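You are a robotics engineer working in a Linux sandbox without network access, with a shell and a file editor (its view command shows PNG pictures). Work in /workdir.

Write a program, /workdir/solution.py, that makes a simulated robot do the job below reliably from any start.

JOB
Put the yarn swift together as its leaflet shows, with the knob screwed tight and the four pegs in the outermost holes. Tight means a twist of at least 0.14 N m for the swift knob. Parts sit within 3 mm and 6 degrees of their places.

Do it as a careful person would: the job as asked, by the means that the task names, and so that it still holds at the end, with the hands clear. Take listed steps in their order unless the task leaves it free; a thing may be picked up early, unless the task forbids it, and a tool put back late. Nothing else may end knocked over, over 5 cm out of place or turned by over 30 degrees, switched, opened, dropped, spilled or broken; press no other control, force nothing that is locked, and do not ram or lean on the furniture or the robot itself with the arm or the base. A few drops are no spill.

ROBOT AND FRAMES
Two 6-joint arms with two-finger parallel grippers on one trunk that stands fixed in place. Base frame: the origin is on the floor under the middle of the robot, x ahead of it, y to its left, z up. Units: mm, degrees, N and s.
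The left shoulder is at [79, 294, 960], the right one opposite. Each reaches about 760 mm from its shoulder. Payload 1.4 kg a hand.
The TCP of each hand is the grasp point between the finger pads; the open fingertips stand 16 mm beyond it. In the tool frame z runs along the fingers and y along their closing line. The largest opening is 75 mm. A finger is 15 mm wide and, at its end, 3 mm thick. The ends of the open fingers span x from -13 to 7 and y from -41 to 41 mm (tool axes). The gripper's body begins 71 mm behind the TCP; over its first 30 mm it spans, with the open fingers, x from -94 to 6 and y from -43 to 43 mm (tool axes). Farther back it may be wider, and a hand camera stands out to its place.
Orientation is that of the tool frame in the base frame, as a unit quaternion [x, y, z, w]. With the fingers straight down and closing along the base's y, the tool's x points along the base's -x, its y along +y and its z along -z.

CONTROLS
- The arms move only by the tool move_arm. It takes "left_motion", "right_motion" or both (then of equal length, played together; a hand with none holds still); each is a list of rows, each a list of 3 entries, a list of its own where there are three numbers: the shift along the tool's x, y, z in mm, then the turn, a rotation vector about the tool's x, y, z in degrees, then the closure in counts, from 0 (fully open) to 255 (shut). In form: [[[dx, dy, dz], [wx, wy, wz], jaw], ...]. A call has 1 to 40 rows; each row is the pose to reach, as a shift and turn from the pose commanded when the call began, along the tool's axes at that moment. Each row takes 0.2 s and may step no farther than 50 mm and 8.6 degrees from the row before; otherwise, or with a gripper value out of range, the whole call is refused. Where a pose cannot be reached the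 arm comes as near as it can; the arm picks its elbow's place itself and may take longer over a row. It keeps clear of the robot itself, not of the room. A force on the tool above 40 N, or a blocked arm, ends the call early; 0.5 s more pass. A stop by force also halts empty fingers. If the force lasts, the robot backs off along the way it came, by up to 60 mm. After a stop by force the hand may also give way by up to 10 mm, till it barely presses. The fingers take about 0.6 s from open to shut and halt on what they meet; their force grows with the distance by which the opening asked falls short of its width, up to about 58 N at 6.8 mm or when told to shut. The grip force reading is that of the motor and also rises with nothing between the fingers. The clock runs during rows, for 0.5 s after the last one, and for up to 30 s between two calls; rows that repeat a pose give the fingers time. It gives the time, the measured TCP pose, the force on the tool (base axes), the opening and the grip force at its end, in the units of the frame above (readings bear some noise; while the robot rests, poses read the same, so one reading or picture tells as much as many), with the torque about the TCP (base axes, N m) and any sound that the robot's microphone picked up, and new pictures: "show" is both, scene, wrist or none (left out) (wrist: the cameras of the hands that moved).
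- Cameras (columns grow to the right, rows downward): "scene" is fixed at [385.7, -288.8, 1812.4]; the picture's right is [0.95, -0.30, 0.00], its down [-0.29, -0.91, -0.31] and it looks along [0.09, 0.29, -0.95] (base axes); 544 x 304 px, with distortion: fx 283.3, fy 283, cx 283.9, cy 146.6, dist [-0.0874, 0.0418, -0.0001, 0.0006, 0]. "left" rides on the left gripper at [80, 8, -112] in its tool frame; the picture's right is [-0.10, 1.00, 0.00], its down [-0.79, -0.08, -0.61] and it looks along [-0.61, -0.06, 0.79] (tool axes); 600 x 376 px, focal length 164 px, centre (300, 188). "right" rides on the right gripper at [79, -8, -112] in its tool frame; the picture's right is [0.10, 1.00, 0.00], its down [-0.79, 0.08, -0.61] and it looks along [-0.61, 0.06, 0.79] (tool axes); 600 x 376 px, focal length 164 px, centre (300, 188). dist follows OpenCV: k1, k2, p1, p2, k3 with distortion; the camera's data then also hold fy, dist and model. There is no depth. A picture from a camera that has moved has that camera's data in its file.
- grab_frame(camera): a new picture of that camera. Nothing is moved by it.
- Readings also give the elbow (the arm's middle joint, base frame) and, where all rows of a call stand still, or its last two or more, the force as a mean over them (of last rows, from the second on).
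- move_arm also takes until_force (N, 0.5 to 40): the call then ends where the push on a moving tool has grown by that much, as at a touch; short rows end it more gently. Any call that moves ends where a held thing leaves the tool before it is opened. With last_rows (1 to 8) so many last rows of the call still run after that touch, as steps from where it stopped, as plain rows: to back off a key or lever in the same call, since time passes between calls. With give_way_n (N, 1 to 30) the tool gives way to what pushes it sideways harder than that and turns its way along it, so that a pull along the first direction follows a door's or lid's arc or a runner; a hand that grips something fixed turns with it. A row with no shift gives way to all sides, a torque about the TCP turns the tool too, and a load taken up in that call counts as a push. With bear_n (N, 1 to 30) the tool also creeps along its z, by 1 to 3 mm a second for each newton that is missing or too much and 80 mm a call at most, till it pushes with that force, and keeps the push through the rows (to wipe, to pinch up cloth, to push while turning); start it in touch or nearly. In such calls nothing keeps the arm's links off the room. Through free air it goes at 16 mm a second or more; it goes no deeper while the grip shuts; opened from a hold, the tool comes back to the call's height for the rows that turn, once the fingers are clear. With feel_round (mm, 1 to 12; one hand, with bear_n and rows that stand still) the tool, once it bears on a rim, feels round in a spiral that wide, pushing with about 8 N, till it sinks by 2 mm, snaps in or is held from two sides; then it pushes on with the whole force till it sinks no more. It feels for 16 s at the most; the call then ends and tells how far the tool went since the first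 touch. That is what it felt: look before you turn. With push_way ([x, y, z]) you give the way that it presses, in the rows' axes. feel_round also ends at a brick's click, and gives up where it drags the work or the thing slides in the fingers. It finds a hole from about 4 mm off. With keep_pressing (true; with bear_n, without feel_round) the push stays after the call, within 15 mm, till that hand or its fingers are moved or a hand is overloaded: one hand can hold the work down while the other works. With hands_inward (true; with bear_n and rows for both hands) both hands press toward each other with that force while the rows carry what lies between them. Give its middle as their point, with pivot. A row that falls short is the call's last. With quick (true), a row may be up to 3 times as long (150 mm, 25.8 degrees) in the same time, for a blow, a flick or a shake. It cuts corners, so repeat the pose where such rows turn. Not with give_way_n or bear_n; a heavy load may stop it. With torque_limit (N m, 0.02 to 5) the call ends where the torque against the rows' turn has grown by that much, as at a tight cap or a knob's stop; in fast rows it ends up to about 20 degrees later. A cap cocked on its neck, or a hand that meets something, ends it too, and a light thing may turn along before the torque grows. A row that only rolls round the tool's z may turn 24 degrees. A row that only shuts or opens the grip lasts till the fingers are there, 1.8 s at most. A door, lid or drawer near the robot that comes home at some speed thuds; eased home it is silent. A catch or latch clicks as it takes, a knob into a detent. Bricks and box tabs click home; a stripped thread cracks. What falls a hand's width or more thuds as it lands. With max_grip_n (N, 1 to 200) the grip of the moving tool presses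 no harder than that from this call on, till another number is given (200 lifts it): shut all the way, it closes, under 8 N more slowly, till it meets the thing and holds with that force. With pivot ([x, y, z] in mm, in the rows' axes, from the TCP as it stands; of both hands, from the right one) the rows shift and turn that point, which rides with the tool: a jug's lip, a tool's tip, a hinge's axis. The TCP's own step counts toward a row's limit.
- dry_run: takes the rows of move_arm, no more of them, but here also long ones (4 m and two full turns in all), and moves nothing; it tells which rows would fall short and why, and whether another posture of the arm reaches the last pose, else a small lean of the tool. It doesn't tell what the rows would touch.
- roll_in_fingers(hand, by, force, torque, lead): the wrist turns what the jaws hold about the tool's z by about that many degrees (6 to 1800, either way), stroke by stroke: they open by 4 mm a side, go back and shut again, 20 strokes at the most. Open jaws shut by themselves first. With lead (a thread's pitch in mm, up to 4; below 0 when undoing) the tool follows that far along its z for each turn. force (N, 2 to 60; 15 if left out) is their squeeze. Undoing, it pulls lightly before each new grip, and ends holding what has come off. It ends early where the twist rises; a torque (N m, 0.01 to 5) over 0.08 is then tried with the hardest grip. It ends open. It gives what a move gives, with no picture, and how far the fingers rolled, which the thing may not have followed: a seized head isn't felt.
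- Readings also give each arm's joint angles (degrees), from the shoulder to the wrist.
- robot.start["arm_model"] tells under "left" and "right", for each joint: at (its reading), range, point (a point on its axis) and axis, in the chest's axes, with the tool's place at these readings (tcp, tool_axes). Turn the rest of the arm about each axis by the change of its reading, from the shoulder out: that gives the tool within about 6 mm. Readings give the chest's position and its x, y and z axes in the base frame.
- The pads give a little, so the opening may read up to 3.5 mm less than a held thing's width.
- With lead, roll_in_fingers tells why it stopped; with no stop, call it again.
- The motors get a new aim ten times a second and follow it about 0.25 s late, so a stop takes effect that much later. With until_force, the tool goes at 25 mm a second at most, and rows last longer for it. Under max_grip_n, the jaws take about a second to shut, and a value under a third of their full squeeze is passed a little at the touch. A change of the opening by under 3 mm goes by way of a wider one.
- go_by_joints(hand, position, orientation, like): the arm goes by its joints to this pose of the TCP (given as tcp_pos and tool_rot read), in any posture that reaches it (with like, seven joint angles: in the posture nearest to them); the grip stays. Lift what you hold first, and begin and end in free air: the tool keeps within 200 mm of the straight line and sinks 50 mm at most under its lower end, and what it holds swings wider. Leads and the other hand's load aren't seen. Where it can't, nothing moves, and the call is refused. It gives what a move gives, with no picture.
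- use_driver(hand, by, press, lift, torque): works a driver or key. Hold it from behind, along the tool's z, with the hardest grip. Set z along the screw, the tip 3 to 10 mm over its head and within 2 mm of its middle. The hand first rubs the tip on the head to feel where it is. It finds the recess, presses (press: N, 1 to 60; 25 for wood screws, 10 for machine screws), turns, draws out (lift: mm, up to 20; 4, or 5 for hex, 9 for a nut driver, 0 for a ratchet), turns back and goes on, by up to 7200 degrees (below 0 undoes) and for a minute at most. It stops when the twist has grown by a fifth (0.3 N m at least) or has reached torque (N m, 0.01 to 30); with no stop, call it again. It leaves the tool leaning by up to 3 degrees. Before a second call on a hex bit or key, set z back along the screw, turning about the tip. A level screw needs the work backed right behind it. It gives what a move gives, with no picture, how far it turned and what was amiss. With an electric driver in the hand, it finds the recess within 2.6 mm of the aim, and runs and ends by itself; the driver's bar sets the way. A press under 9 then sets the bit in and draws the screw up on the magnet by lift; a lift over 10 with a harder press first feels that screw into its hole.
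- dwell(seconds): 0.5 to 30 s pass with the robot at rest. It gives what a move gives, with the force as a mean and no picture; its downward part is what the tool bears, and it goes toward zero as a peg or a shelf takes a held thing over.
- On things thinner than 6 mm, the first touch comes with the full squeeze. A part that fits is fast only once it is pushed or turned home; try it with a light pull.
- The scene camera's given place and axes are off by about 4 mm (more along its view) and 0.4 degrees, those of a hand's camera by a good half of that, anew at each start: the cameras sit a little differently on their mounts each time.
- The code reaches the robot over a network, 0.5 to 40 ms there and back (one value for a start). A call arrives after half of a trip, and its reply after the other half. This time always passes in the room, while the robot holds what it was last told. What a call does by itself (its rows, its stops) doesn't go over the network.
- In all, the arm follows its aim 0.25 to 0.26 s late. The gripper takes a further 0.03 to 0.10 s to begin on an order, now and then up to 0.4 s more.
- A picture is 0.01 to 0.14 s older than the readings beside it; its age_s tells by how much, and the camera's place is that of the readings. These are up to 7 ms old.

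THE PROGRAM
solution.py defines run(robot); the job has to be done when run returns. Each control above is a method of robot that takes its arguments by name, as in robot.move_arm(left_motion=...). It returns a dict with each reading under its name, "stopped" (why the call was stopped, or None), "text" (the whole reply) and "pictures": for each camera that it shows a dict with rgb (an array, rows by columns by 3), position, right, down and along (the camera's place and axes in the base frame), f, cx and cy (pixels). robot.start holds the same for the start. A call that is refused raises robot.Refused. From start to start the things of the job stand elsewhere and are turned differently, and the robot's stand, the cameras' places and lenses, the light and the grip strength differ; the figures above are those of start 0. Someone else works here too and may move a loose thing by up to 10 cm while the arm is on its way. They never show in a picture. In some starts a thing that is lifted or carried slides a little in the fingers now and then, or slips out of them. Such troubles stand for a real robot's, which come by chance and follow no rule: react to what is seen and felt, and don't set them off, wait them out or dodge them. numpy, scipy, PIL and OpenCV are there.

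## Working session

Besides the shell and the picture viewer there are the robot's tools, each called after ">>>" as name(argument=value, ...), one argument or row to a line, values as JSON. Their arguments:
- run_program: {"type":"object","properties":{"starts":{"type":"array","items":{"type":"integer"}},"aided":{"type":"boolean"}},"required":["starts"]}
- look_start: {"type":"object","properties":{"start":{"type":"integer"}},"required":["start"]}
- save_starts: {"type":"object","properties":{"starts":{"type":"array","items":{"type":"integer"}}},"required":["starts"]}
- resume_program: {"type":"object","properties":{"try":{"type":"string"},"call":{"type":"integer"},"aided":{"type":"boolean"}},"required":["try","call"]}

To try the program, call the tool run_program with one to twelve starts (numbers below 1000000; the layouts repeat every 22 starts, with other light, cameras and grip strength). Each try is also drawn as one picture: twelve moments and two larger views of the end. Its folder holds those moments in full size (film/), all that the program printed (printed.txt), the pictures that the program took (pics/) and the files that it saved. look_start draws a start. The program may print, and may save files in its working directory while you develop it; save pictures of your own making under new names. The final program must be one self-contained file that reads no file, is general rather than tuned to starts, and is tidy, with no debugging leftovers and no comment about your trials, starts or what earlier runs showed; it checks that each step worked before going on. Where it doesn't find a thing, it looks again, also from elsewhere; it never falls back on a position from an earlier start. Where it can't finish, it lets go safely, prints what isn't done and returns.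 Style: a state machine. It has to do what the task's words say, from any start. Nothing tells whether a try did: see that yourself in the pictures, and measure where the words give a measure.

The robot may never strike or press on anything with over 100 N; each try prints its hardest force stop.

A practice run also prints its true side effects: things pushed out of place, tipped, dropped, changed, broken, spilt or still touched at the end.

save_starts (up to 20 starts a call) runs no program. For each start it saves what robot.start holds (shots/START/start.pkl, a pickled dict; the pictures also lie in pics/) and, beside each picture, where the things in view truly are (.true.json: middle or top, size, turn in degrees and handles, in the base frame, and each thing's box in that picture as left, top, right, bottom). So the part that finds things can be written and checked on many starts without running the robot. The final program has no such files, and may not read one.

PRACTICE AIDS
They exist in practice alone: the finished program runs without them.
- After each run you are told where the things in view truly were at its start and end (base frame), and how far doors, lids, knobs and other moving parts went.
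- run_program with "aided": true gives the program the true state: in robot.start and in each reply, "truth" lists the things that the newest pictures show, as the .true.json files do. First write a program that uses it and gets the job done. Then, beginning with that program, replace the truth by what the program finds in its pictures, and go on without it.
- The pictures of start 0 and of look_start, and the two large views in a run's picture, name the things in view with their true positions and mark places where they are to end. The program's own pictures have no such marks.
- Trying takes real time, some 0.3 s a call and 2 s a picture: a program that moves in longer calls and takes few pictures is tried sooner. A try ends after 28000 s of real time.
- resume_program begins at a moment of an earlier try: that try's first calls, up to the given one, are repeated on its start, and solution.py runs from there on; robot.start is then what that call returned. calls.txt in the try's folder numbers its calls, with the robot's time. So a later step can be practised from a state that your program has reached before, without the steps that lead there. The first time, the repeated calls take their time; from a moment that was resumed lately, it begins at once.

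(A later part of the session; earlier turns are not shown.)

```bash
cd /workdir; cat src/40_hand.py
```

```text
# ----------------------------------------------------------------------------------------- arms

class Kinematics:
    """The arm as its readings describe it."""

    JOINTS = [0, 1, 3, 4, 5, 6]

    def __init__(self, start, side):
        model, chest = start['arm_model'][side], frame(start['chest axes'], start['chest position'])
        self.at, self.limits, points, axes = (np.array(model[key], float)[self.JOINTS]
                                              for key in ('at', 'range', 'point', 'axis'))
        self.points, self.axes = apply(chest, points), unit(axes @ chest[:3, :3].T)
        self.tool = chest @ frame(model['tool_axes'], model['tcp'])
        self.outward = np.cross(self.axes[1], Z)
        self.wrist = self.points[4] + self.axes[4] * ((self.points[5] - self.points[4]) @ self.axes[4])

    def links(self, q):
        R = rot(self.axes * (q - self.at)[..., None])
        turns = pose(R, self.points - (R @ self.points[..., None])[..., 0])
        return np.stack(list(itertools.accumulate(np.moveaxis(turns, -3, 0), np.matmul)), -3)

    def forward(self, q):
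        return self.links(q)[..., -1, :, :] @ self.tool

    def screws(self, q):
        """The joints' axes and the motion of the TCP for a radian of each."""
        links = self.links(q)
        axes = (links[..., :3, :3] @ self.axes[..., None])[..., 0]
        points = (links[..., :3, :3] @ self.points[..., None])[..., 0] + links[..., :3, 3]
        return axes, np.cross(axes, (links[..., -1:, :, :] @ self.tool)[..., :3, 3] - points)

    def inverse(self, T):
        """Joint angles with the elbow up, and the room left: mm of reach or degrees to a limit."""
        def flat(v):
            return v @ self.outward + 1j * v[..., 2]

        def angle(a, b, axis):
            return np.degrees(np.arctan2(np.cross(a, b) @ axis, b @ a))

        p = self.points
        wrist = apply(T @ inv(self.tool), self.wrist) - p[0]
        turn = wrap(bearing(wrist) - bearing(self.outward))
        back = spin(-Z, turn)
        wrist, R = (back @ wrist[..., None])[..., 0] + p[0], back @ T[..., :3, :3]
        pitch = np.angle(flat(R[..., 2]) / flat(self.tool[:3, 2]))
        target = flat(wrist - p[1]) - flat(self.wrist - p[3]) * np.exp(1j * pitch)
        upper, fore = flat(p[2] - p[1]), flat(p[3] - p[2])
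        a, b, c = abs(upper), abs(fore), abs(target)
        rise = np.angle(target) + np.arccos(np.clip((a * a + c * c - b * b) / (2 * a * c), -1, 1))
        shoulder = np.angle(upper) - rise
        elbow = np.angle(fore) - np.angle(target - a * np.exp(1j * rise)) - shoulder
        R = spin(self.axes[1], np.degrees(pitch)) @ R
        sway = angle(self.tool[:3, 2], R[..., 2], self.axes[4])
        roll = angle(self.tool[:3, 0], (spin(-self.axes[4], sway) @ R)[..., 0], self.axes[5])
        q = self.at + np.stack([turn * self.axes[0, 2], *np.degrees([shoulder, elbow, -pitch - shoulder - elbow]),
                                sway, roll], -1)
        q[..., 5] = wrap(q[..., 5])
        return q, np.minimum(a + b - c, np.minimum(q - self.limits[:, 0], self.limits[:, 1] - q).min(-1))


class Calibration:
    """A Kalman filter for the difference between where the tool is read and where it is.

    Each joint has an offset, a scale error, play and a sag under load. The arm's foot and the
    tool are each a little off, and a last term takes up what holds only near the present posture.
    """

    FOOT, TOOL, LOCAL = slice(24, 30), slice(30, 36), slice(36, 42)
    SIGMA = np.r_[np.c_[(1, 1.5, 1.5, 3, 4, 4), [.4] * 6, (.2, .1, .1, .1, .1, .1), [.3] * 6].ravel(),
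                  12, 12, 8, .8, .8, 1, 1, 1, 1, .3, .3, .3, .8, .8, .8, .15, .15, .15]
    MIDDLE = np.array([0, 45, 80, 45, 90, 0])

    def __init__(self, kinematics):
        self.kinematics = kinematics
        self.x, self.cov = np.zeros(len(self.SIGMA)), np.diag(self.SIGMA ** 2)

    def terms(self, q, lag):
        sag = -self.kinematics.screws(q)[1][..., 2] / 300
        return np.stack(np.broadcast_arrays(1., (q - self.MIDDLE) / 57, np.tanh(lag / .2), sag), -1)

    def offsets(self, q, lag):
        return (self.terms(q, lag) * self.x[:24].reshape(6, 4)).sum(-1)

    def ends(self):
        origin = shift(self.kinematics.points[0])
        return origin @ twist(self.x[self.FOOT]) @ inv(origin), twist(self.x[self.TOOL] + self.x[self.LOCAL])

    def forward(self, true_q):
        foot, tool = self.ends()
        return foot @ self.kinematics.forward(true_q) @ tool

    def inverse(self, T):
        """True joint angles for world poses, and the room left."""
        foot, tool = self.ends()
        q, room = self.kinematics.inverse(inv(foot) @ T @ inv(tool))
        read, limits = q - self.x[:24:4], self.kinematics.limits
        return q, np.minimum(room, np.minimum(read - limits[:, 0], limits[:, 1] - read).min(-1))

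    def reading(self, true_q, lag):
        return true_q - self.offsets(true_q - self.x[:24:4], lag)

    def rates(self, q, lag):
        """The tool's motion, in its own axes, for each unknown."""
        true_q = q + self.offsets(q, lag)
        T = self.kinematics.forward(true_q)
        axes, motions = self.kinematics.screws(true_q)
        axes, motions = np.vstack([axes, np.zeros((3, 3)), np.eye(3)]), np.radians(motions)
        motions = np.vstack([motions, np.eye(3), np.radians(np.cross(np.eye(3), T[:3, 3] - self.kinematics.points[0]))])
        screws = np.c_[motions @ T[:3, :3], axes @ T[:3, :3]].T
        return np.c_[(screws[:, :6, None] * self.terms(q, lag)).reshape(6, 24), screws[:, 6:], np.eye(6), np.eye(6)]

    def moved(self, degrees):
        fade = np.ones(len(self.x))
        fade[self.LOCAL] = np.exp(-degrees / 25 - .02)
        self.x *= fade
        self.cov = self.cov * np.outer(fade, fade) + np.diag((1 - fade ** 2 + 2e-5) * self.SIGMA ** 2)

    def learn(self, q, lag, T, cov):
        """Take over a tool pose T, known to within cov, that a fit has made of this filter's own guess."""
        for _ in range(3):
            rates = self.rates(q, lag)
            guess = rates @ self.cov @ rates.T
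            gain = self.cov @ rates.T @ inv(guess)
            self.x += gain @ untwist(inv(self.forward(q + self.offsets(q, lag))) @ T)
        self.cov = self.cov - gain @ (guess - cov) @ gain.T


OPEN = 74.9
FINGERTIP = np.array([7., 0., 16.4])
MOUNTS = dict(left=(79.56, 7.84, -111.79, -28.44, -31.37, 91.79), right=(79.49, -7.8, -111.35, -30.58, -27.72, 81.09))
FINGER_OUTLINE = np.array([[11., 20.57, -61.85], [7.42, 23.96, -54.83], [6.63, 7.24, -12.75], [6.93, 1.6, 16.42],
                           [-1.26, -.07, 15.44], [-14.67, -.02, 3.84], [-50.98, 2.07, -39.08]])
FINGER_SECTIONS = [(16, -2, 3), (8, -11, 3.5), (0, -18, 5), (-13, -29, 7.5), (-27, -41, 13), (-40, -52, 18), (-55, -75, 24)]
FINGER = np.vstack([grid(np.linspace(far, 7, 3), (0, thick), (z,)) for z, far, thick in FINGER_SECTIONS])


def on_both_fingers(points, width):
    return [(points + Y * width / 2) * (1, side, 1) for side in (-1, 1)]


def gripper_balls(width):
    """Centres and radii of balls that stand for the fingers, the body, the wrist and the camera."""
    body = grid(np.linspace(-88, 2, 6), np.linspace(-1, 1, 7) * (37 + width / 4), (-68, -92))
    rest = [(-44, 0, -120, 34), (-44, 0, -166, 38), (82, 0, -114, 24), (50, 0, -122, 10), (25, 0, -128, 10)]
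    fingers = np.vstack(on_both_fingers(FINGER, width))
    return np.vstack([np.c_[fingers, np.zeros(len(fingers))], np.c_[body, np.full(len(body), 8)], rest])


class FingerView(View):
    """A picture in which the outline of the open fingers is looked for, in the tool's frame."""

    def edges(self, things, of=None):
        parts = [(points, tangents * side) for side, outline in zip((-1, 1), on_both_fingers(FINGER_OUTLINE, OPEN))
                 for points, tangents in map(Shape.segment, outline, outline[1:])]
        points, tangents = (np.vstack(column) for column in zip(*parts))
        uv, normal, _ = self.facing(points, tangents)
        return dict(point=points, uv=uv, normal=normal, owner=np.zeros(len(uv), int), weight=np.ones(len(uv)),
                    expect=np.tile(X * .6, (len(uv), 1)))


class Hand:
    """One arm with its gripper and camera, moved in the world frame."""

    FRICTION = np.array([[-.2, -1., -.45, -.35, -.38, -.33], [.25, .62, .35, .33, .48, .33]])
    STIFFNESS = np.array([1400, 1400, 1400, 350, 250, 250])

    def __init__(self, robot, side):
        self.robot, self.side = robot, side
        self.kinematics = Kinematics(robot.start, side)
        self.calibration = Calibration(self.kinematics)
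        self.node = Node(np.eye(4))
        self.mount = Node(twist(MOUNTS[side]), None, (2.2, 2.2, 2.2, .25, .25, .25))
        self.command = self.q = self.joints_of(robot.start)
        self.jaw, self.load, self.adrift, self.strain = 0, None, False, np.zeros(6)
        self.read(robot.start)

    @property
    def T(self):
        return self.node.T

    @property
    def lag(self):
        return self.command - self.q

    @property
    def true_q(self):
        return self.q + self.calibration.offsets(self.q, self.lag)

    def joints_of(self, reply):
        R = Rotation.from_quat(reply[self.side + '_tool_rot']).as_matrix()
        return self.kinematics.inverse(pose(R, reply[self.side + '_tcp_pos']))[0]

    def read(self, reply):
        last, self.q = self.q, self.joints_of(reply)
        self.width = reply[self.side + '_width']
        self.force, self.torque = (np.array(reply[self.side + key]) for key in ('_wrist_force', '_torque'))
        self.predict(norm(self.q - last))

    def predict(self, degrees_moved):
        self.calibration.moved(degrees_moved)
        self.node.T = self.calibration.forward(self.true_q)
        rates = self.calibration.rates(self.q, self.lag)
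        self.node.cov = rates @ self.calibration.cov @ rates.T

    def picture(self):
        self.predict(0.)
        return self.robot.grab_frame(camera=self.side)['pictures'][self.side]

    def measure_mount(self, pictures):
        """Find where the camera sits, from the open fingers in its pictures."""
        views, fingers = [FingerView(picture, self.mount) for picture in pictures], [Node(np.eye(4))]
        align(views[-1], fingers, self.mount)
        fit = Fit(views, fingers, (3, 2))
        if fit.match(*fingers) < .4:
            return False
        fit.keep()
        return True

    def view(self, picture):
        view = View(picture, Node(self.mount.T, self.node))
        for part in (FINGER[:24], FINGER[18:]):
            for finger in on_both_fingers(part, self.width):
                view.hide(apply(self.T, finger))
        slides = max(52, self.width / 2 + 25)
        for block in (((-60, 11), (-slides, slides), (-58, -66)), ((-60, 0), (-47, 47), (-66, -105)),
                      ((-60, -12), (-33, 33), (-95, -170))):
            view.hide(apply(self.T, grid(*block)))
        return view

    def learn(self):
        self.calibration.learn(self.q, self.lag, self.node.T, self.node.cov)

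    def send(self, commands, jaws, **options):
        """Play joint commands, one a row; raises Trouble if the robot stops on the way."""
        rows, last, last_jaw = [], self.command, self.jaw
        for command, jaw in zip(commands, jaws):
            step = untwist(inv(self.kinematics.forward(last)) @ self.kinematics.forward(command))
            n = int(max(norm(step[:3]) / 44, norm(step[3:]) / 7.8)) + 1
            rows += [(last + (command - last) * k / n, jaw if k == n else last_jaw) for k in range(1, n + 1)]
            last, last_jaw = command, jaw
        for first in range(0, len(rows), 40):
            part, jaws = zip(*rows[first:first + 40])
            steps = untwist(inv(self.kinematics.forward(self.command)) @ self.kinematics.forward(np.array(part)))
            motion = [[step[:3].tolist(), step[3:].tolist(), int(jaw)] for step, jaw in zip(steps, jaws)]
            reply = self.robot.move_arm(**{self.side + '_motion': motion}, **options)
            self.command, self.jaw = part[-1], jaws[-1]
            if reply['stopped']:
                self.command, self.adrift = self.joints_of(reply), True
            self.read(reply)
            if reply['stopped']:
                raise Trouble(f"the {self.side} arm stopped: {reply['stopped']}")

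    def lead(self, path):
        """Commands for a path of true joint angles, each ahead by what friction will hold the joint back."""
        weight = WEIGHTS.get(self.load.kind, 0) if self.load else 0
        sags = weight * self.kinematics.screws(path)[1][..., 2] / self.STIFFNESS
        held_back, lags = np.clip(self.lag - self.strain - sags[0], *self.FRICTION * 1.8), []
        for step, sag in zip(np.diff(np.vstack([self.true_q, path]), axis=0), sags):
            change = np.where(step > 0, self.FRICTION[1], self.FRICTION[0]) - held_back
            held_back = held_back + change * np.minimum(abs(step) / np.where(change * step > 0, .3, 1.), 1)
            lags.append(sag + held_back)
        return self.calibration.reading(path, np.array(lags)) + lags

    def follow(self, path, jaw=None, push=(0, 0, 0), at=None, **options):
        """Go along a path of true joint angles, with the soft joints strained so as to push with a force (N)."""
        axes, motions = self.kinematics.screws(path)
        moment = np.zeros(3) if at is None else np.cross(at - self.T[:3, 3], push)
        strain = (motions @ push + axes @ moment) / self.STIFFNESS
        commands = list(self.lead(path) + strain)
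        self.strain = strain[-1]
        self.send(commands + commands[-1:], [self.jaw if jaw is None else jaw] * (len(commands) + 1), **options)

    def line(self, goal, speed=12., **options):
        """Go straight to a pose, by at most `speed` mm a row."""
        step = untwist(inv(self.T) @ goal)
        shares = eased(max(norm(step[:3]), 4 * norm(step[3:])), speed)
        path, room = self.calibration.inverse(between(self.T, goal, shares))
        if room[-1] < 1 or room.min() < min(room[0], 1) - 1:
            raise Trouble(f'the {self.side} arm cannot reach that far')
        self.follow(path, **options)

    def grip(self, width, force=200., rows=4):
        self.send([self.command] * rows, [jaw_for(width)] * rows, max_grip_n=force)

    def anchor(self):
        """After a stop the commanded pose is unknown: name it anew. Only in free air."""
        T = self.kinematics.forward(self.q)
        reply = self.robot.go_by_joints(hand=self.side, position=T[:3, 3].tolist(),
                                        orientation=Rotation.from_matrix(T[:3, :3]).as_quat().tolist())
        self.command, self.adrift = self.q, False
        self.read(reply)


def jaw_for(width):
    return round(float(np.interp(width, (0, 16, 31.2, 46, OPEN), (255, 200, 150, 100, 0))))
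```

```bash
cd /workdir; cat src/50_bench.py
```

```text
# ------------------------------------------------------------------------- the bench and its map

ON_PLANE = np.array([1., 1., 0., 0., 0., .4])
FREE = np.array([1., 1., 1., 1., 1., 1.])
Z_TURN = np.array([0., 0., 0., 0., 0., 1.])
FINGER_ROOM = 16.


def grasps(kind):
    """Tool poses in a part's frame that pinch it, and how awkward each is."""
    shape, headings = SHAPES[kind], np.arange(0, 360, 15)
    if shape.boxes:
        offsets = np.array([20, 34, 46, 62, 80, 100])[:4 if shape.length < 300 else None]
        rolls = (0,) if shape.length < 300 else np.arange(-21, 22, 3)
        offset, heading, pitch, roll = grid(np.r_[-offsets, offsets], (0, 180), np.arange(-10, 41, 10), rolls).T
        cost = (abs(offset) / 45) ** 2 + (roll / 6) ** 2
    else:
        pitches = np.arange(10, 66, 5) if kind == 'peg' else np.arange(-24, 49, 6)
        offset, heading, pitch, roll = grid((0,), headings, pitches, (0,)).T
        cost = np.zeros(len(offset))
    R = spin(X, roll) @ aim(heading, pitch)
    place = np.outer(offset, X) - R @ (.5, 0, 2 if kind == 'peg' else 9)
    if kind == 'peg':
        place[:, 2] += 88
    else:
        tips = np.vstack(on_both_fingers(FINGER[:6], shape.width + FINGER_ROOM))
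        place[:, 2] = 2. - (R @ tips.T)[:, 2].min(1)
    return pose(R, place), cost + ((pitch - (35 if kind == 'peg' else 22)) / 18) ** 2


class Plan:
    """Which hand takes a part, how, and to which seat."""

    def __init__(self, hand, part, grasp, seat, cost):
        self.hand, self.part, self.grasp, self.seat, self.cost = hand, part, grasp, seat, cost


class Bench:
    """Both hands and what is known of the things before them."""

    def __init__(self, robot):
        self.robot = robot
        self.hands = [Hand(robot, side) for side in ('left', 'right')]
        self.things, self.picture = {}, None

    def match(self, hand, view, *sought):
        """Fit the hand and the things to a picture; `sought` ones may be far off."""
        things = list(self.things.values())
        if np.trace(hand.node.cov[3:, 3:]) > .6:
            align(view, things, hand.node)
        for thing in sought:
            align(view, things, thing)
        return Fit([view], things)

    def look(self, hand, part=None, doubt=None):
        """Take a picture and correct everything by it. A part that doesn't match is sought within the doubt."""
        self.picture = hand.picture()
        for thing in self.things.values():
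            if thing is hand.load:
                thing.T, thing.cov = hand.hold, np.zeros((6, 6))
                thing.doubt((.25, .25, 1.5, 0, 0, 0), shift(hand.T[:3, 3]))
                thing.doubt((0, 0, 0, .7, 2, .5), hand.T)
            elif thing.kind == 'lower' and thing.parent:
                thing.doubt(Z_TURN)
            elif thing.kind != 'board' and thing.parent is None:
                thing.doubt(ON_PLANE * .15)
        view = hand.view(self.picture)
        fit = self.match(hand, view)
        if part and fit.match(part) < .75:
            part.doubt(doubt, hand.T if part is hand.load else None)
            wider = self.match(hand, view, part)
            if wider.match(part) > fit.match(part) + .12:
                fit = wider
                if part is hand.load:
                    hand.hold = fit.corrected(part)
        if fit.match(*(thing for thing in fit.things if thing is not hand.load)) < .4:
            return None
        fit.keep()
        hand.learn()
        return fit

    def gaps(self, points, spare=()):
        """How far points are from the table and, less a margin, from the things on it."""
        gaps = points[..., 2] - TABLE_TOP
        for thing in self.things.values():
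            if thing not in spare and not any(hand.load is thing for hand in self.hands):
                margin = 0 if thing.kind == 'board' else 2.5
                gaps = np.minimum(gaps, thing.shape.distance(apply(inv(thing.world()), points)) - margin)
        return gaps

    def clearance(self, tools, width, spare=(), load=None):
        """How far the gripper, with a load in it, stays from everything else at these poses."""
        balls = gripper_balls(width)
        if load:
            hull = apply(load.T, load.shape.hull())
            balls = np.vstack([balls, np.c_[hull, np.zeros(len(hull))]])
        return (self.gaps(apply(tools, balls[:, :3]), spare) - balls[:, 3]).min(-1)

    def plan(self, part, seats, lift, extra=0., hands=None):
        """The easiest way to take a part to one of the seats, coming from `lift` mm above it."""
        def strain(hand, tools, height):
            room = np.minimum(hand.calibration.inverse(tools)[1], hand.calibration.inverse(above(tools, height))[1] + 1)
            return np.where(room > 4, 14 / np.maximum(room, 4), np.inf)

        holds, awkward = grasps(part.kind)
        opening, best = part.shape.width + FINGER_ROOM, None
        for hand in hands or self.hands:
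            picks = part.world() @ holds
            cost = awkward + strain(hand, picks, 22)
            usable = np.flatnonzero(cost < np.inf)
            usable = usable[np.argsort(cost[usable])][:400]
            if len(usable):
                gap = self.clearance(picks[usable], opening, [part])
                usable = usable[gap > 1][:120]
            if len(usable) == 0:
                continue
            total = cost[usable, None] + extra + strain(hand, seats @ holds[usable, None], lift)
            for flat in np.argsort(total, None)[:300]:
                i, k = np.unravel_index(flat, total.shape)
                if total[i, k] >= (best.cost if best else np.inf):
                    break
                if self.clearance(above(seats[k] @ holds[usable[i]], 3), part.shape.width + 12, [part]) > 1:
                    best = Plan(hand, part, holds[usable[i]], k, total[i, k])
        return best

    @staticmethod
    def within_reach(hand, tools):
        """The poses, drawn toward the arm's foot as far as it takes to reach them."""
        for _ in range(5):
            inward = unit((hand.kinematics.points[0] - tools[..., :3, 3]) * (1, 1, 0))
            tools = shift(inward * np.clip(4 - hand.calibration.inverse(tools)[1], 0, 40)[..., None]) @ tools
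        return tools

    def climb(self, hand, start, height):
        """True joint angles on the way up from a pose."""
        return hand.calibration.inverse(self.within_reach(hand, above(start, height * np.r_[0, eased(height, 25)])))[0]

    def rise(self, hand, height):
        hand.follow(self.climb(hand, hand.T, height)[1:])

    def travel(self, hand, goal, width=None):
        """Go to a pose through free air, over the things in the way."""
        if hand.adrift:
            hand.anchor()
        top, best = max(hand.T[2, 3], goal[2, 3]), None
        for level in (0, top, top + 25, top + 50, top + 80, top + 120, top + 160):
            up, down = (self.climb(hand, T, max(level - T[2, 3], 0)) for T in (hand.T, goal))
            ends = hand.calibration.forward(np.array([up[-1], down[-1]]))
            length = max(norm(ends[1, :3, 3] - ends[0, :3, 3]), 5 * abs(down[-1] - up[-1]).max())
            probes = up[-1] + np.outer(np.linspace(0, 1, int(length / 12) + 2), down[-1] - up[-1])
            gap = self.clearance(hand.calibration.forward(probes), max(hand.width, width or 0), load=hand.load).min()
            if best is None or gap > best[0]:
                across = up[-1] + np.outer(eased(length, 36), down[-1] - up[-1])
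                best = gap, np.vstack([up[1:] if level > hand.T[2, 3] else up[:0], across,
                                       down[-2::-1] if level > goal[2, 3] else down[:0]])
            if gap > 15:
                break
        if best[0] < 3:
            raise Trouble(f'there is no free way for the {hand.side} hand')
        hand.follow(best[1], None if width is None else jaw_for(width))
```

```bash
cd /workdir; cat src/70_skills.py; for f in dev/mk dev/head.py dev/log.py dev/x3.py dev/x8.py dev/x1.py dev/rp.py dev/p_wide.py; do echo "#### $f"; cat $f; done
```

```text
# --------------------------------------------------------------------------------------- skills

SLIDE = np.array([3., .3, 3., 1., 4., 1.])


class Lost(Trouble):
    """A part is not where it was thought to be."""

    def __init__(self, part):
        super().__init__(f'the {part.kind} is not where it was')
        self.part = part


class Worker(Bench):
    """What the hands can do with the parts."""

    def park(self, hand):
        side = 1 if hand.side == 'left' else -1
        rest = pose(aim(0, 12), (290, side * 430, 960))
        if norm(hand.T[:3, 3] - rest[:3, 3]) > 40:
            self.travel(hand, rest)

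    def make_room(self, hand):
        for other in self.hands:
            if other is not hand:
                self.park(other)

    def sight(self, hand, part, doubt=SLIDE):
        """Look at a part that should be in view."""
        fit = self.look(hand, part, doubt)
        if fit is None or fit.match(part) < .45:
            raise Lost(part)

    def pick(self, plan):
        hand, part = plan.hand, plan.part
        first, clear = part.world(), part.shape.height - plan.grasp[2, 3] + 24

        def grasp(height=0.):
            return self.within_reach(hand, above(part.world() @ plan.grasp, height))

        self.make_room(hand)
        self.travel(hand, grasp(clear + 22), part.shape.width + FINGER_ROOM)
        for height in (clear, 0, 0, 0):
            self.sight(hand, part, ON_PLANE * 5)
            if norm(part.world()[:3, 3] - first[:3, 3]) > 6:
                raise Trouble(f'the {part.kind} lies elsewhere')
            miss = hand.T[:3, 3] - grasp()[:3, 3]
            if norm(miss[:2]) < 2 and -2 < miss[2] < 1.2:
                break
            hand.line(grasp(height), 8)
        hand.grip(0, rows=6)
        if not -4 < hand.width - part.shape.width < 6:
            hand.grip(part.shape.width + FINGER_ROOM)
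            self.rise(hand, clear)
            raise Lost(part)
        part.doubt(ON_PLANE * 1.5)
        self.sight(hand, part, FREE * 2)
        part.put(part.world(), hand.node, 0)
        rolled = np.degrees(np.arcsin(plan.grasp[2, 1]))
        hand.load, hand.hold = part, about(apply(part.T, Z * 9), spin(part.T[:3, 0], rolled / 2 * np.sign(plan.grasp[1, 1]))) @ part.T
        self.rise(hand, 25)

    def let_go(self, hand, parent=None):
        part = hand.load
        hand.grip(part.shape.width + 12)
        part.put(part.world(), parent, FREE * 1.5)
        hand.load = None
        self.rise(hand, part.shape.height + 34 - (hand.T[2, 3] - part.world()[2, 3]) + 10)

    def miss(self, hand, seat):
        """Where the held part is, seen from its seat."""
        return untwist(inv(seat()) @ hand.load.world())

    def hover(self, hand, seat, height, offset=1.3, turn=3.):
        """Bring the held part to just above a height over its seat, to within an offset and a turn."""
        part = hand.load
        for margin in (9, 5, 4, 4, 4):
            self.sight(hand, part)
            miss = self.miss(hand, seat)
            if norm(miss[:2]) < offset and abs(miss[5]) < turn and miss[2] < height + 11:
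                break
            hand.line(above(seat(), height + margin) @ inv(part.T), 4)

    def feel_in(self, hand, seat, mouth):
        """Set the held part on the mouth of its fit and rub it round in a spiral till it sinks in."""
        shares = np.arange(1, 15) / 14
        hand.line(above(seat(), mouth - 7) @ inv(hand.load.T), 3)
        for radii in ((1, 3), (3, 4.5), (4.5, 6)):
            if self.miss(hand, seat)[2] < mouth - 4:
                break
            round_trip = shift(spin(Z, shares * 360)[:, :, 0] * np.interp(shares, (0, 1), radii)[:, None])
            tools = round_trip @ above(seat(), mouth - 3) @ inv(hand.load.T)
            hand.follow(hand.calibration.inverse(tools)[0], push=-6 * Z, at=seat()[:3, 3])
        return self.miss(hand, seat)[2] < mouth - 4

    def lower_onto(self, hand, seat, mouth):
        """Bring the held part down on its seat; it meets bolt or hole `mouth` mm above that."""
        part = hand.load
        self.travel(hand, self.within_reach(hand, above(seat(), mouth + 22) @ inv(part.T)))
        for _ in range(3):
            self.hover(hand, seat, mouth)
            if self.feel_in(hand, seat, mouth):
                break
            self.rise(hand, 10)
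        else:
            raise Trouble(f'the {part.kind} does not go in')
        if part.kind in ('foot', 'upper'):
            hand.line(above(seat(), 16) @ inv(part.T), 5)
            self.hover(hand, seat, 9, 4, .6)
        hand.line(above(seat(), -3) @ inv(part.T), 4)
        self.sight(hand, part)

    def pull(self, part):
        """Hook the shut fingers behind a bar that lies too far off, and draw it nearer."""
        T, best = part.world(), None
        inward = T[:3, 1] * -np.sign(T[0, 1])
        hull = apply(T, part.shape.hull() * (1, 1, .5) + Z * 9)
        way = next((d for d in range(10, 85, 5) if self.gaps(hull + inward * (d + 5), [part]).min() < 5), 85)
        if way < 20:
            raise Trouble(f'there is no room to draw the {part.kind} nearer')
        offset, heading, pitch, roll = grid(range(-60, 61, 20), range(-30, 31, 15), range(30, 56, 5), (-90, 0, 90)).T
        R = aim(bearing(-inward) + heading, pitch) @ spin(Z, roll)
        behind = part.shape.width / 2 + 5 + 15 * np.tan(np.radians(pitch + 8))
        starts = pose(R, T[:3, 3] + np.outer(offset, T[:3, 0]) - np.outer(behind, inward) + Z * 3.5 - R @ (2, 0, 16))
        for hand in self.hands:
            room = np.minimum(hand.calibration.inverse(starts)[1], hand.calibration.inverse(above(starts, 22))[1])
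            cost = np.where(room > 4, 14 / np.maximum(room, 4) + (offset / 25) ** 2 + pitch / 12, np.inf)
            for i in np.argsort(cost):
                if cost[i] >= (best[0] if best else np.inf):
                    break
                path = shift(np.outer(np.linspace(0, way + 8, 6), inward)) @ starts[i]
                if self.clearance(above(path, 3), 0, [part]).min() > 2 and self.clearance(starts[i], 0) > -2.5:
                    best = cost[i], hand, starts[i]
        if best is None:
            raise Trouble(f'the {part.kind} is out of reach')
        _, hand, start = best
        self.make_room(hand)
        self.travel(hand, self.within_reach(hand, above(start, 40)), 0)
        for height in (20, 0, 0, 0):
            self.sight(hand, part, ON_PLANE * 5)
            if norm(part.world()[:3, 3] - T[:3, 3]) > 6:
                raise Trouble(f'the {part.kind} lies elsewhere')
            if hand.T[2, 3] < start[2, 3] + 1.5:
                break
            hand.line(above(start, height), 8)
        for gone in np.linspace(0, way + 4, 4)[1:]:
            hand.line(shift(inward * gone - Z * 2) @ start, 6, push=inward * 2 - Z * 3)
            part.put(shift(inward * ((hand.T[:3, 3] - start[:3, 3]) @ inward - 5)) @ T, None, (4, 8, 0, 0, 0, 3))
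            self.look(hand, part, ON_PLANE * 5)
        hand.line(shift(inward * (way - 6) + Z * 25) @ start)
        self.sight(hand, part, (6, 20, 0, 0, 0, 5))

    def turn_arms(self, angle):
        """Straddle a spoke with the fingers and lead it round the bolt."""
        lower, best = self.things['lower'], None
        turning = [thing for thing in self.things.values() if lower in thing.lineage()]
        spokes = [0, 180] + [90, 270] * (self.things['upper'] in turning)
        spoke, radius, heading, pitch = grid(spokes, (80, 110, 140), (0, 180), range(-10, 41, 10)).T
        R = aim(heading, pitch)
        holds = pose(spin(Z, spoke)) @ pose(R, np.outer(radius, X) + Z * 6 - R @ (2, 0, 16))
        for share in (1, 2, 3, 4):
            arc = lower.world() @ pose(spin(Z, np.linspace(0, angle / share, 7)))[:, None] @ holds
            for hand in self.hands:
                room = np.minimum(hand.calibration.inverse(arc)[1].min(0),
                                  hand.calibration.inverse(above(arc[[0, -1]], 25))[1].min(0))
                cost = np.where(room > 6, 40 / np.maximum(room, 6) + abs(pitch - 15) / 30 - radius / 100, np.inf)
                for i in np.argsort(cost):
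                    if cost[i] >= (best[0] if best else np.inf):
                        break
                    if self.clearance(arc[0, i], 46) > 1 and self.clearance(arc[:, i], 46, turning).min() > 4:
                        best = cost[i], hand, holds[i]
            if best:
                break
        else:
            raise Trouble('no hand can turn the arms')
        _, hand, hold = best
        self.make_room(hand)
        self.travel(hand, self.within_reach(hand, above(lower.world() @ hold, 40)), 46)
        for height in (18, 0):
            self.sight(hand, lower, Z_TURN * 4)
            hand.line(above(lower.world() @ hold, height), 8)
        hand.grip(33)
        arc = lower.world() @ pose(spin(Z, angle / share * eased(abs(angle / share), 5)))
        hand.follow(hand.calibration.inverse(arc @ hold)[0])
        lower.T = lower.T @ pose(spin(Z, angle / share))
        lower.doubt(Z_TURN * 2)
        self.things['base'].doubt(ON_PLANE * 2)
        hand.grip(42)
        self.rise(hand, 35)
        self.sight(hand, lower, Z_TURN * 8)


#### dev/mk
#!/bin/bash
cd /workdir; cat src/*.py "$@" > solution.py
#### dev/head.py
# ---- development harness (never part of the final file)
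import pickle, json, os, io, sys, time
np.set_printoptions(linewidth=220, suppress=True, precision=2)
_G = globals()
class _P(pickle.Pickler):
    def persistent_id(self, o):
        if isinstance(o, type) and _G.get(o.__name__) is o and o.__module__ == _G['Node'].__module__: return ('cls', o.__name__)
        if isinstance(o, Rec): return ('robot',)
    def reducer_override(self, o):
        t = type(o)
        if _G.get(t.__name__) is t and t.__module__ == _G['Node'].__module__ and not isinstance(o, (Rec, BaseException)):
            return object.__new__, (t,), o.__dict__
        return NotImplemented
class _U(pickle.Unpickler):
    def persistent_load(self, p):
        return _G[p[1]] if p[0] == 'cls' else self.robot
def save_state(obj, name):
    with open(name, 'wb') as f: _P(f).dump(obj)
def load_state(name, robot):
    u = _U(open(name, 'rb')); u.robot = robot; return u.load()
def _pack(r):
    r = dict(r)
    r['pictures'] = {k: dict(p, rgb=cv2.imencode('.png', p['rgb'])[1]) for k, p in (r.get('pictures') or {}).items()}
    return r
def _unpack(r):
    r = dict(r)
    r['pictures'] = {k: dict(p, rgb=cv2.imdecode(p['rgb'], 1)) for k, p in r['pictures'].items()}
    return r
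class Rec:
    "records all replies; counts calls"
    def __init__(self, robot, n=0):
        self.r, self.start, self.Refused, self.n, self.last = robot, robot.start, robot.Refused, n, robot.start
        self.f = open('replies.pkl', 'wb'); pickle.dump((n, 'start', {}, _pack(robot.start)), self.f); self.truth = {}; self.spent = {}
    def __getattr__(self, name):
        def call(**kw):
            t0 = time.time(); r = getattr(self.r, name)(**kw); self.n += 1; self.last = r; self.spent[name] = self.spent.get(name, 0) + time.time() - t0
            pickle.dump((self.n, name, kw, _pack(r)), self.f); self.f.flush()
            for t in r.get('truth') or []: self.truth[t['name']] = t
            if r.get('stopped'): print('  STOP', self.n, r['text'][:300])
            return r
        return call
def read_replies(path):
    out = []
    with open(path, 'rb') as f:
        try:
            while True: out.append(pickle.load(f))
        except EOFError: return out
class Replay(Rec):
    class Refused(Exception): pass
    def __init__(self, path, n=0):
        self.log = {x[0]: x for x in read_replies(path)}; self.n = max(n, min(self.log)); self.start = self.last = _unpack(self.log[self.n][3]); self.truth = {}
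    def __getattr__(self, name):
        def call(**kw):
            self.n += 1
            if self.n not in self.log or self.log[self.n][1] != name: raise SystemExit(f'replay ends at {self.n} {name}')
            self.last = _unpack(self.log[self.n][3])
            for t in self.last.get('truth') or []: self.truth[t['name']] = t
            return self.last
        return call
def overlay(view, things, z=2):
    im = view.rgb.copy(); im[view.hidden > 0] *= .8
    im = cv2.resize(im.astype(np.uint8)[:, :, ::-1], None, fx=z, fy=z, interpolation=cv2.INTER_CUBIC)
    e = view.edges(things)
    if len(e['uv']):
        off, sc = view.measure(e, 2); good = ((abs(off) < 1) & (sc > .25)).any(1)
        for p, g in zip(e['uv'], good):
            cv2.circle(im, tuple(np.round(((p + .5) * z - .5) * 16).astype(int)), 9, (0, 255, 0) if g else (0, 0, 255), -1, cv2.LINE_AA, 4)
    return im
OVERLAY = [None]
def draw_fit(f):
    if OVERLAY[0] is not None:
        os.makedirs(OVERLAY[0][1], exist_ok=True)
        cv2.imwrite(f'{OVERLAY[0][1]}/{OVERLAY[0][0].n:04d}.jpg', overlay(f.views[-1], f.things)[::-1, ::-1], [1, 92])
_keep = Fit.keep
def _keep2(self):
    _keep(self)
    if not isinstance(self.views[0], FingerView): draw_fit(self)
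Fit.keep = _keep2
def true_things(s):
    T = {}
    for ss in (s % 22, s % 22 + 22):
        for c in ('scene', 'left', 'right'):
            p = f'/workdir/shots/{ss}/pics/000_{c}.true.json'
            if os.path.exists(p):
                for t in json.load(open(p))['things']: T.setdefault((t['name'], round(t['centre'][0]) if t['name'] == 'swift arm' else 0), t)
    return T
def things_from_truth(s):
    T = true_things(s)
    lo = min((t for t in T.values() if t['name'] == 'swift arm'), key=lambda t: t['centre'][0])
    c = np.array(lo['centre']) + [-65, -30, -9]; th = {}
    B = th['board'] = Node(pose(spin(Z, -90), c), None, 0, 'board')
    th['rack'] = Node(shift((-255, -50, 0)), B, 0, 'rack')
    th['base'] = Node(pose(spin(Z, -45), c + [-50, 0, 0]), None, ON_PLANE, 'base')
    th['lower'] = Node(pose(spin(Z, -90), c + [65, 30, 0]), None, ON_PLANE, 'lower')
    th['upper'] = Node(pose(spin(Z, -90), c + [126, -30, 0]), None, ON_PLANE, 'upper')
    for i in range(4): th[f'peg{i}'] = Node(shift((-180 - 50 * i, -50, 4)), B, (.3, .3, 0, 1, 1, 0), 'peg')
    for t in T.values():
        n = t['name'].split()[-1]
        if n in ('foot', 'spacer', 'washer', 'knob'):
            th[n] = Node(pose(spin(Z, t['yaw']), (*t['centre'][:2], t['centre'][2] - SHAPES[n].height / 2)), None, ON_PLANE if not t['tilt'] else (2, 2, 2, 15, 15, 1), n)
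    return th
def start_number():
    return int(os.getcwd().split('start')[-1])
def tw(T): return untwist(T).round(2)
#### dev/log.py
def _wrap_look():
    old = Bench.look
    def look(self, hand, part=None, *a, **kw):
        f = old(self, hand, part, *a, **kw); fr = sys._getframe(1); part = part or hand.load
        if fr.f_code.co_name == 'sight': fr = fr.f_back
        o = f"{self.robot.n:4d} {hand.side[0]} {fr.f_code.co_name:10s} " + ('FAIL' if f is None else f'{f.match(*f.things):.2f}') + f" tcp{hand.T[:3,3].round(1)} F{hand.force} w{hand.width}"
        if part is not None and f is not None and part in f.things:
            W = part.world(); c = apply(W, Z * part.shape.height / 2)
            o += f" {part.kind} {f.match(part):.2f}/{f.shown(part):.0f} {c.round(1)} y{bearing(W[:3,0]):.1f} t{lean(W):.1f}"
            ts = [t for t in self.robot.last.get('truth') or [] if t['name'].split()[-1] in (part.kind, 'arm' if part.kind in ('lower', 'upper') else '')]
            if ts:
                t = min(ts, key=lambda t: norm(t['centre'] - c)); o += f" TRUE d{(c - t['centre']).round(1)} y{t['yaw']:.0f} t{t['tilt']}"
        if 'seat' in fr.f_locals and hand.load and callable(fr.f_locals['seat']): o += f" miss{self.miss(hand, fr.f_locals['seat']).round(1)}"
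        print(o); return f
    Bench.look = look
_wrap_look()
def desc(p):
    if p is None: return 'NONE'
    G=p.grasp; return f"{p.part.kind} {p.hand.side[0]} c{p.cost:4.1f} off{G[0,3]:4.0f} pitch{np.degrees(np.arcsin(-G[2,0])):3.0f} roll{np.degrees(np.arcsin(G[2,1])):3.0f} seat{p.seat:2d}"
def resume(robot, path):
    n = int(path.split('_')[-1].split('.')[0]); robot = Rec(robot, n); OVERLAY[0] = (robot, 'ov')
    return robot, load_state(path, robot)
Hand.strain = np.zeros(6)

_feel = Worker.feel_in
def feel_in(self, hand, seat, mouth):
    n = self.robot.n; r = _feel(self, hand, seat, mouth); print(f'{self.robot.n:4d}   feel_in', r, 'circles', self.robot.n - n - 1, self.miss(hand, seat)[:3].round(1), hand.force); return r
Worker.feel_in = feel_in
#### dev/x3.py
def fit_part(b, name, parent, z, ys, mouth, keep=False):
    th = b.things; base = th[parent]; part = th[name]
    seats = pose(spin(Z, np.array(ys, float)), Z * z)
    for k in range(3):
        p = b.plan(part, base.world() @ seats, mouth + 8); print(desc(p))
        try:
            b.pick(p); break
        except Trouble as e: print('trouble', e)
    b.lower_onto(p.hand, lambda: base.world() @ seats[p.seat], mouth)
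    if not keep:
        b.let_go(p.hand, base); b.sight(p.hand, part, FREE * 3); print('seated', tw(inv(seats[p.seat]) @ part.T))
        part.T = seats[p.seat]; part.cov = np.diag([.1, .1, .1, 0, 0, 0])
    save(b)
    return p.hand
def save(b):
    save_state(b, f'state_{b.robot.n}.pkl'); print('SAVED', b.robot.n, b.robot.spent)
#### dev/x8.py
def run(robot):
    robot, b = resume(robot, '/workdir/runs/018_start0/state_266.pkl')
    th = b.things; L, R = b.hands; part = th['knob']; base = th['base']; hand = R; mouth = 10
    def tr(tag):
        T = {t['name']: t for t in robot.last['truth']}
        print(f'{robot.n:4d} {tag}', robot.last['t'], *[f"{k.split()[-1]}{T[k]['centre']}y{T[k]['yaw']}t{T[k]['tilt']}" for k in ('swift knob', 'swift base', 'swift arm') if k in T], 'F', hand.force, hand.torque, 'lag', hand.lag - hand.strain, [l for l in robot.last['text'].split('\n') if not l.startswith(('left', 'right', 'chest', 't:'))])
    G = inv(hand.hold); yaws = np.arange(-180, 180, 2.)
    axis = lambda z: shift(base.world()[:3, 3] + Z * z)
    def span(G, z):
        mid = bearing(base.world()[:3, 3] - hand.kinematics.points[0]) - bearing(-G[:3, 0]); ys = mid + np.arange(-56, 57, 4.)
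        room = hand.calibration.inverse(axis(z) @ pose(spin(Z, ys)) @ G)[1]; return ys[room > 6][[-1, 0]]
    hi, lo = span(G, 92); print('span', hi, lo)
    seat = lambda: axis(72) @ pose(spin(Z, hi))
    b.travel(hand, b.within_reach(hand, above(seat(), mouth + 22) @ inv(part.T)))
    b.hover(hand, seat, mouth)
    hand.line(above(seat(), mouth - 5) @ inv(part.T), 3); tr('down'); b.sight(hand, part); save(b)
    shares = np.arange(1, 15) / 14
    for radii in ((1, 3), (3, 1)):
        tools = shift(spin(Z, shares * 360)[:, :, 0] * np.interp(shares, (0, 1), radii)[:, None]) @ above(seat(), mouth - 3) @ inv(part.T)
        hand.follow(hand.calibration.inverse(tools)[0], push=-6 * Z); tr('circle')
    b.sight(hand, part); y0 = bearing(base.world()[:3, 0])
    for stroke in range(16):
        z = part.world()[2, 3] - base.world()[2, 3]
        for a, c in ((hi, (hi + lo) / 2), ((hi + lo) / 2, lo)) if stroke < 2 else ((hi, lo),):
            hand.follow(hand.calibration.inverse(axis(z - 1) @ pose(spin(Z, a + (c - a) * eased(a - c, 10))) @ G)[0], push=-4 * Z); tr('turn')
        if stroke == 0: b.sight(hand, part); save(b)
        hand.follow(hand.true_q[None], jaw=jaw_for(44), push=(0, 0, 0)); hand.grip(44, rows=1)
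        if hand.load: hand.load = None
        part.put(axis(part.world()[2, 3] - base.world()[2, 3]), base, (.5, .5, 1, 1, 1, 0))
        hand.follow(hand.calibration.inverse(axis(z) @ pose(spin(Z, lo + (hi - lo) * eased(hi - lo, 11))) @ G)[0]); tr('back')
        base.doubt(ON_PLANE * (2, 2, 1, 1, 1, 10)); th['lower'].doubt(Z_TURN * 5); b.look(hand, base, ON_PLANE * (3, 3, 1, 1, 1, 40)); print('     knob z', part.T[2, 3], 'lower', bearing(th['lower'].world()[:3, 0]))
        if abs(bearing(base.world()[:3, 0]) - y0) > 8: break
        hand.grip(0, rows=4)
    b.rise(hand, 50); save(b)
#### dev/x1.py
def grasp_of(offset, heading, pitch, low=2.5, roll=0.):
    R = aim(heading, pitch, roll)
    at = R @ (.5, 0, 9)
    z = low - min((R @ FINGERTIP)[2], (R @ (-2, 0, 16))[2])
    return pose(R, (offset - at[0], -at[1], z))
def rep(b, h, tag, goal=None, *sought):
    f = b.look(h, *sought)
    print(f'{b.robot.n:4d} {tag:10s}', 'FAIL' if f is None else f'{f.match(*f.things):.2f}', '' if goal is None else f'err {tw(inv(upright(goal()))@upright(goal())@ shift((0,0,0)) )[:0]} {(h.T[:3,3]-goal()[:3,3])} {np.array(Rotation.from_matrix(h.T[:3,:3]@goal()[:3,:3].T).as_rotvec(degrees=True))}', 'F', h.force, f'w {h.width}', '' if not h.load or f is None else f'held {f.match(h.load):.2f}/{f.shown(h.load):.0f} {h.load.world()[:3,3]} lean {lean(h.load.world()):.1f}')
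    return f
def run(robot):
    robot = Rec(robot); OVERLAY[0] = (robot, 'ov')
    b = Bench(robot); L, R = b.hands; b.things = th = things_from_truth(start_number())
    cy = th['board'].T[1, 3]
    for h, sg in ((L, 1), (R, -1)):
        pics = [robot.start['pictures'][h.side]]
        T = pose(aim(-sg * 30, 10), (400, cy * .5 + sg * 300, 980))
        q = h.calibration.inverse(T)[0]; h.follow(h.true_q + np.outer(eased(5 * abs(q - h.true_q).max(), 30), q - h.true_q))
        pics.append(h.picture()); print(h.side, h.measure_mount(pics), tw(inv(twist(MOUNTS[h.side])) @ h.mount.T))
        rep(b, h, 'survey', lambda: T)
        T = pose(aim(-sg * 55, 25), (440, cy * .5 + sg * 200, 940))
        b.travel(h, T); rep(b, h, 'survey', lambda: T)
        T = pose(aim(0, 15), (330, sg * 400, 960))
        b.travel(h, T); rep(b, h, 'park', lambda: T)
    foot, base = th['foot'], th['base']
    G = grasp_of(-42, 0, 20); goal = lambda z=0: above(foot.world() @ G, z)
    b.travel(R, goal(50), 60); rep(b, R, 'over', lambda: goal(50), foot)
    R.line(goal(24)); rep(b, R, 'near', lambda: goal(24))
    R.line(goal(), 6); rep(b, R, 'down', goal)
    R.grip(0, rows=6); foot.doubt(ON_PLANE * 3); rep(b, R, 'shut', goal, foot); print(foot.world()[:3, 3], robot.truth.get('cross foot'))
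    foot.put(foot.world(), R.node, (.5, .3, .5, .5, 1, .3)); R.load = foot; G0 = foot.T.copy()
    R.line(above(R.T, 30)); rep(b, R, 'lifted'); print(tw(inv(G0) @ foot.T), robot.truth.get('cross foot'))
    goal = lambda z: above(base.world() @ pose(spin(Z, 90)), z) @ inv(foot.T)
    b.travel(R, goal(BOLT_TIP - 10 + 30)); rep(b, R, 'hover', lambda: goal(102)); print(tw(inv(G0) @ foot.T), robot.truth.get('cross foot'))
    save_state(b, f'state_{robot.n}.pkl')
    for z in (88, 81, 76, 68, 58, 40, 20, 12, 4, -3):
        R.line(goal(z), 4); base.doubt(ON_PLANE * .5); foot.doubt(FREE * .2); rep(b, R, f'z{z}', lambda: goal(z)); print('      ', tw(inv(base.world() @ pose(spin(Z, 90))) @ foot.world()), base.T[:3, 3], robot.truth.get('cross foot', {}).get('centre'))
    R.grip(55); foot.put(foot.world(), None, FREE); R.load = None
    R.line(above(R.T, 40)); rep(b, R, 'left', None, foot); print(tw(inv(base.world() @ pose(spin(Z, 90))) @ foot.world()))
    save_state(b, f'state_{robot.n}.pkl')
#### dev/rp.py
"usage: rp.py RUN [extra.py]  : replays solution.py on the recorded replies"
import sys, glob, os
d=glob.glob(f'/workdir/runs/{sys.argv[1]}*')[0]
os.makedirs('/tmp/rp/x_start'+d.split('start')[-1],exist_ok=True); os.chdir('/tmp/rp/x_start'+d.split('start')[-1])
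_src=d+'/solution.py' if os.environ.get('OLD') else '/workdir/solution.py'
exec(compile(open(_src).read(),_src,'exec'))
_R=Replay(d+'/replies.pkl'); _R.spent={}
def _init(self,robot,n=0): pass
Rec.__new__=lambda cls,*a: _R if cls is Rec else object.__new__(cls)
Replay.__init__=_init
for f in sys.argv[2:]: exec(open('/workdir/'+f).read())
run(_R)
#### dev/p_wide.py
_m = Bench.match
def match(self, hand, view, *s):
    f = _m(self, hand, view, *s)
    c = hand.node.cov.copy(); hand.node.cov = c + np.diag([16, 16, 16, 1, 1, 1.]); g = _m(self, hand, view, *s); hand.node.cov = c
    print('   q', hand.q.round(), 'lag', hand.lag.round(1), 'sig', np.sqrt(np.diag(c)).round(2), f'{f.match(*f.things):.2f}', tw(inv(hand.T) @ f.corrected(hand.node)), f'{g.match(*f.things):.2f}', tw(inv(hand.T) @ g.corrected(hand.node)))
    return f
Bench.match = match
```

View /workdir/start0/pics/000_scene.png

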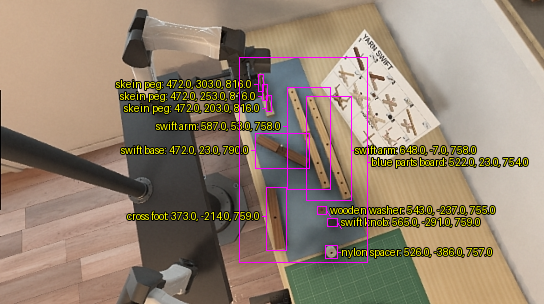

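```bash
cd /workdir; dev/mk dev/head.py dev/log.py dev/x3.py dev/x8.py; OLD=1 python dev/rp.py 020 dev/p_wide.py 2>&1 | tail -30; ls runs/020_start0 runs/007_start0; cat dev/ov.py dev/t15.py; ls v | head -50
```

```text
span 45.04841405459809 -62.95158594540191
   q [ 34.  64.  31.  77.  69. -57.] lag [ 0.3  1.8 -3.2  1.5 -0.5 -0.5] sig [1.14 1.18 1.03 0.23 0.22 0.21] 0.46 [ 0.98  0.99  1.47 -0.33  0.2  -0.17] 0.83 [ 5.03  6.43 -0.76  0.08  0.66 -0.18]
 268 r hover      0.46 tcp[469.9  14.3 867.2] F[-0.3  0.2  0. ] w30.0 knob 0.77/16 [469.9  18.6 858.8] y45.1 t0.6 TRUE d[5.9 3.6 0.8] y45 t0 miss[-4.7 -0.2 27.8  0.5  0.3  0. ]
   q [ 34.  64.  33.  74.  70. -57.] lag [ 0.3  1.8 -2.4  0.6  0.5  0.2] sig [0.59 0.58 0.57 0.15 0.13 0.14] 0.56 [ 1.13  1.72 -0.31 -0.04 -0.08 -0.03] 0.80 [ 3.    5.3  -1.51  0.54  0.66 -0.06]
 270 r hover      0.56 tcp[471.1  16.4 859.6] F[-2.3 -2.4 -0.1] w30.0 knob 0.79/14 [471.1  20.7 851.3] y45.3 t0.4 TRUE d[3.1 2.7 0.3] y45 t1 miss[-2.9  0.3 20.3  0.  -0.4  0.3]
   q [ 34.  67.  28.  77.  70. -56.] lag [ 0.3  0.6  0.3 -0.3  0.4  0.6] sig [0.64 0.64 0.62 0.13 0.13 0.13] 0.75 [ 1.93  2.83 -0.66 -0.    0.07 -0.11] 0.81 [ 2.93  4.92 -1.51  0.41  0.63 -0.13]
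 272 r hover      0.75 tcp[471.   16.7 857.8] F[3.2 1.  1. ] w30.0 knob 0.82/16 [471.1  20.9 849.4] y45.4 t0.3 TRUE d[3.1 1.9 0.4] y45 t1 miss[-3.7  0.2 18.4 -0.3 -0.1  0.3]
   q [ 34.  69.  24.  77.  70. -56.] lag [ 0.1  1.8 -2.9  2.2 -0.4  0.1] sig [0.58 0.57 0.54 0.12 0.12 0.12] 0.44 [ 0.06  0.25  0.06  0.   -0.01 -0.08] 0.79 [ 3.91  5.84 -1.71  0.62  0.26 -0.25]
 274 r hover      0.44 tcp[474.7  21.1 853. ] F[ 4.3  2.1 -0.4] w30.0 knob 0.77/16 [474.8  25.4 844.7] y44.9 t0.6 TRUE d[6.8 6.4 0.7] y45 t1 miss[ 2.2  0.7 13.7 -0.3 -0.4 -0.2]
   q [ 34.  71.  22.  79.  70. -56.] lag [-0.1 -0.  -0.1 -0.1 -0.6 -0.2] sig [0.55 0.54 0.56 0.12 0.12 0.12] 0.68 [-0.61  2.14 -2.65 -0.05  0.03 -0.17] 0.79 [-0.2   4.18 -4.54  1.19 -0.12 -0.45]
   q [ 34.  71.  22.  79.  70. -56.] lag [-0.1 -0.  -0.1 -0.1 -0.6 -0.2] sig [0.55 0.54 0.56 0.12 0.12 0.12] 0.68 [-0.61  2.14 -2.65 -0.05  0.03 -0.17] 0.78 [-0.2   4.18 -4.54  1.19 -0.13 -0.45]
 276 r hover      0.68 tcp[470.4  17.7 849.8] F[-3.9 -3.1 -0.1] w30.0 knob 0.70/15 [470.3  21.8 841.4] y45.2 t1.0 TRUE d[ 3.3  2.8 -1.6] y45 t1 miss[-4.1  1.5 10.4 -0.1  1.   0.2]
Traceback (most recent call last):
  File "/workdir/dev/rp.py", line 12, in <module>
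    run(_R)
    ~~~^^^^
  File "/workdir/runs/020_start0/solution.py", line 1314, in run
    b.hover(hand, seat, mouth)
    ~~~~~~~^^^^^^^^^^^^^^^^^^^
  File "/workdir/runs/020_start0/solution.py", line 1041, in hover
    hand.line(above(seat(), height + margin) @ inv(part.T), 4)
    ~~~~~~~~~^^^^^^^^^^^^^^^^^^^^^^^^^^^^^^^^^^^^^^^^^^^^^^^^^
  File "/workdir/runs/020_start0/solution.py", line 779, in line
    raise Trouble(f'the {self.side} arm cannot reach that far')
Trouble: the right arm cannot reach that far
runs/007_start0:
calls.txt
film
film.png
log.pkl
pics
printed.txt
rec.pkl
solution.py
start.pkl

runs/020_start0:
calls.txt
film
film.png
ov
pics
printed.txt
replies.pkl
solution.py
import sys,cv2,glob
sys.path.insert(0,'/workdir/dev')
from show import tile
d=sys.argv[1]; ns=eval(sys.argv[2]); cols=int(sys.argv[3]) if len(sys.argv)>3 else 2
box=eval(sys.argv[4]) if len(sys.argv)>4 else (200,180,1000,752); z=float(sys.argv[5]) if len(sys.argv)>5 else 1
d=glob.glob(f'/workdir/runs/{d}*/ov')[0] if not d.startswith('/') else d
ims=[]
for n in ns:
    im=cv2.imread(f'{d}/{n:04d}.jpg')
    if im is None: print('no',n); continue
    im=cv2.resize(im[box[1]:box[3],box[0]:box[2]],None,fx=z,fy=z,interpolation=cv2.INTER_AREA if z<1 else cv2.INTER_CUBIC); cv2.putText(im,str(n),(5,22),0,.7,(0,0,255),2); ims.append(im)
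cv2.imwrite('/workdir/v/s.png',tile(ims,cols))
exec(open('/workdir/solution.py').read())
import glob
# rebuild command and reading for each move from the logs (commands are chained from the start)
def chain(parts):
    log={}
    for run,a,z in parts:
        for n,name,kw,r in read_replies(glob.glob(f'/workdir/runs/{run}*/replies.pkl')[0]):
            if a<n<=z or (n==0 and a==0): log[n]=(name,kw,r)
    return log
def moves(log,side):
    st=log[0][2]; K=Kinematics(st,side)
    P=lambda r: pose(Rotation.from_quat(r[side+'_tool_rot']).as_matrix(), r[side+'_tcp_pos'])
    C=P(st); q=K.inverse(C)[0]; out=[]
    for n in sorted(log):
        name,kw,r=log[n]
        if name=='move_arm' and side+'_motion' in kw:
            rows=kw[side+'_motion']; cs=K.inverse(np.array([C]+[C@twist(x[0]+x[1]) for x in rows]))[0]; C=C@twist(rows[-1][0]+rows[-1][1])
            q2=K.inverse(P(r))[0]; out.append((n,cs,q,q2,r)); q=q2
    return K,out
if __name__=='__main__':
    log=chain([('011',0,49),('012',49,112),('015',112,189),('016',189,999)])
    for side in ('right',):
        K,out=moves(log,side)
        for n,cs,q,q2,r in out:
            if n>60: print(f'{n:3d} dc',(cs[-1]-cs[0]).round(2),'dq',(q2-q).round(2),'lag',(cs[-1]-q2).round(2),r[side+'_wrist_force'],len(cs))
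leaf1.png
leaf12.png
leaf16.png
ov0.png
ov1.png
s.png
s1.png
```

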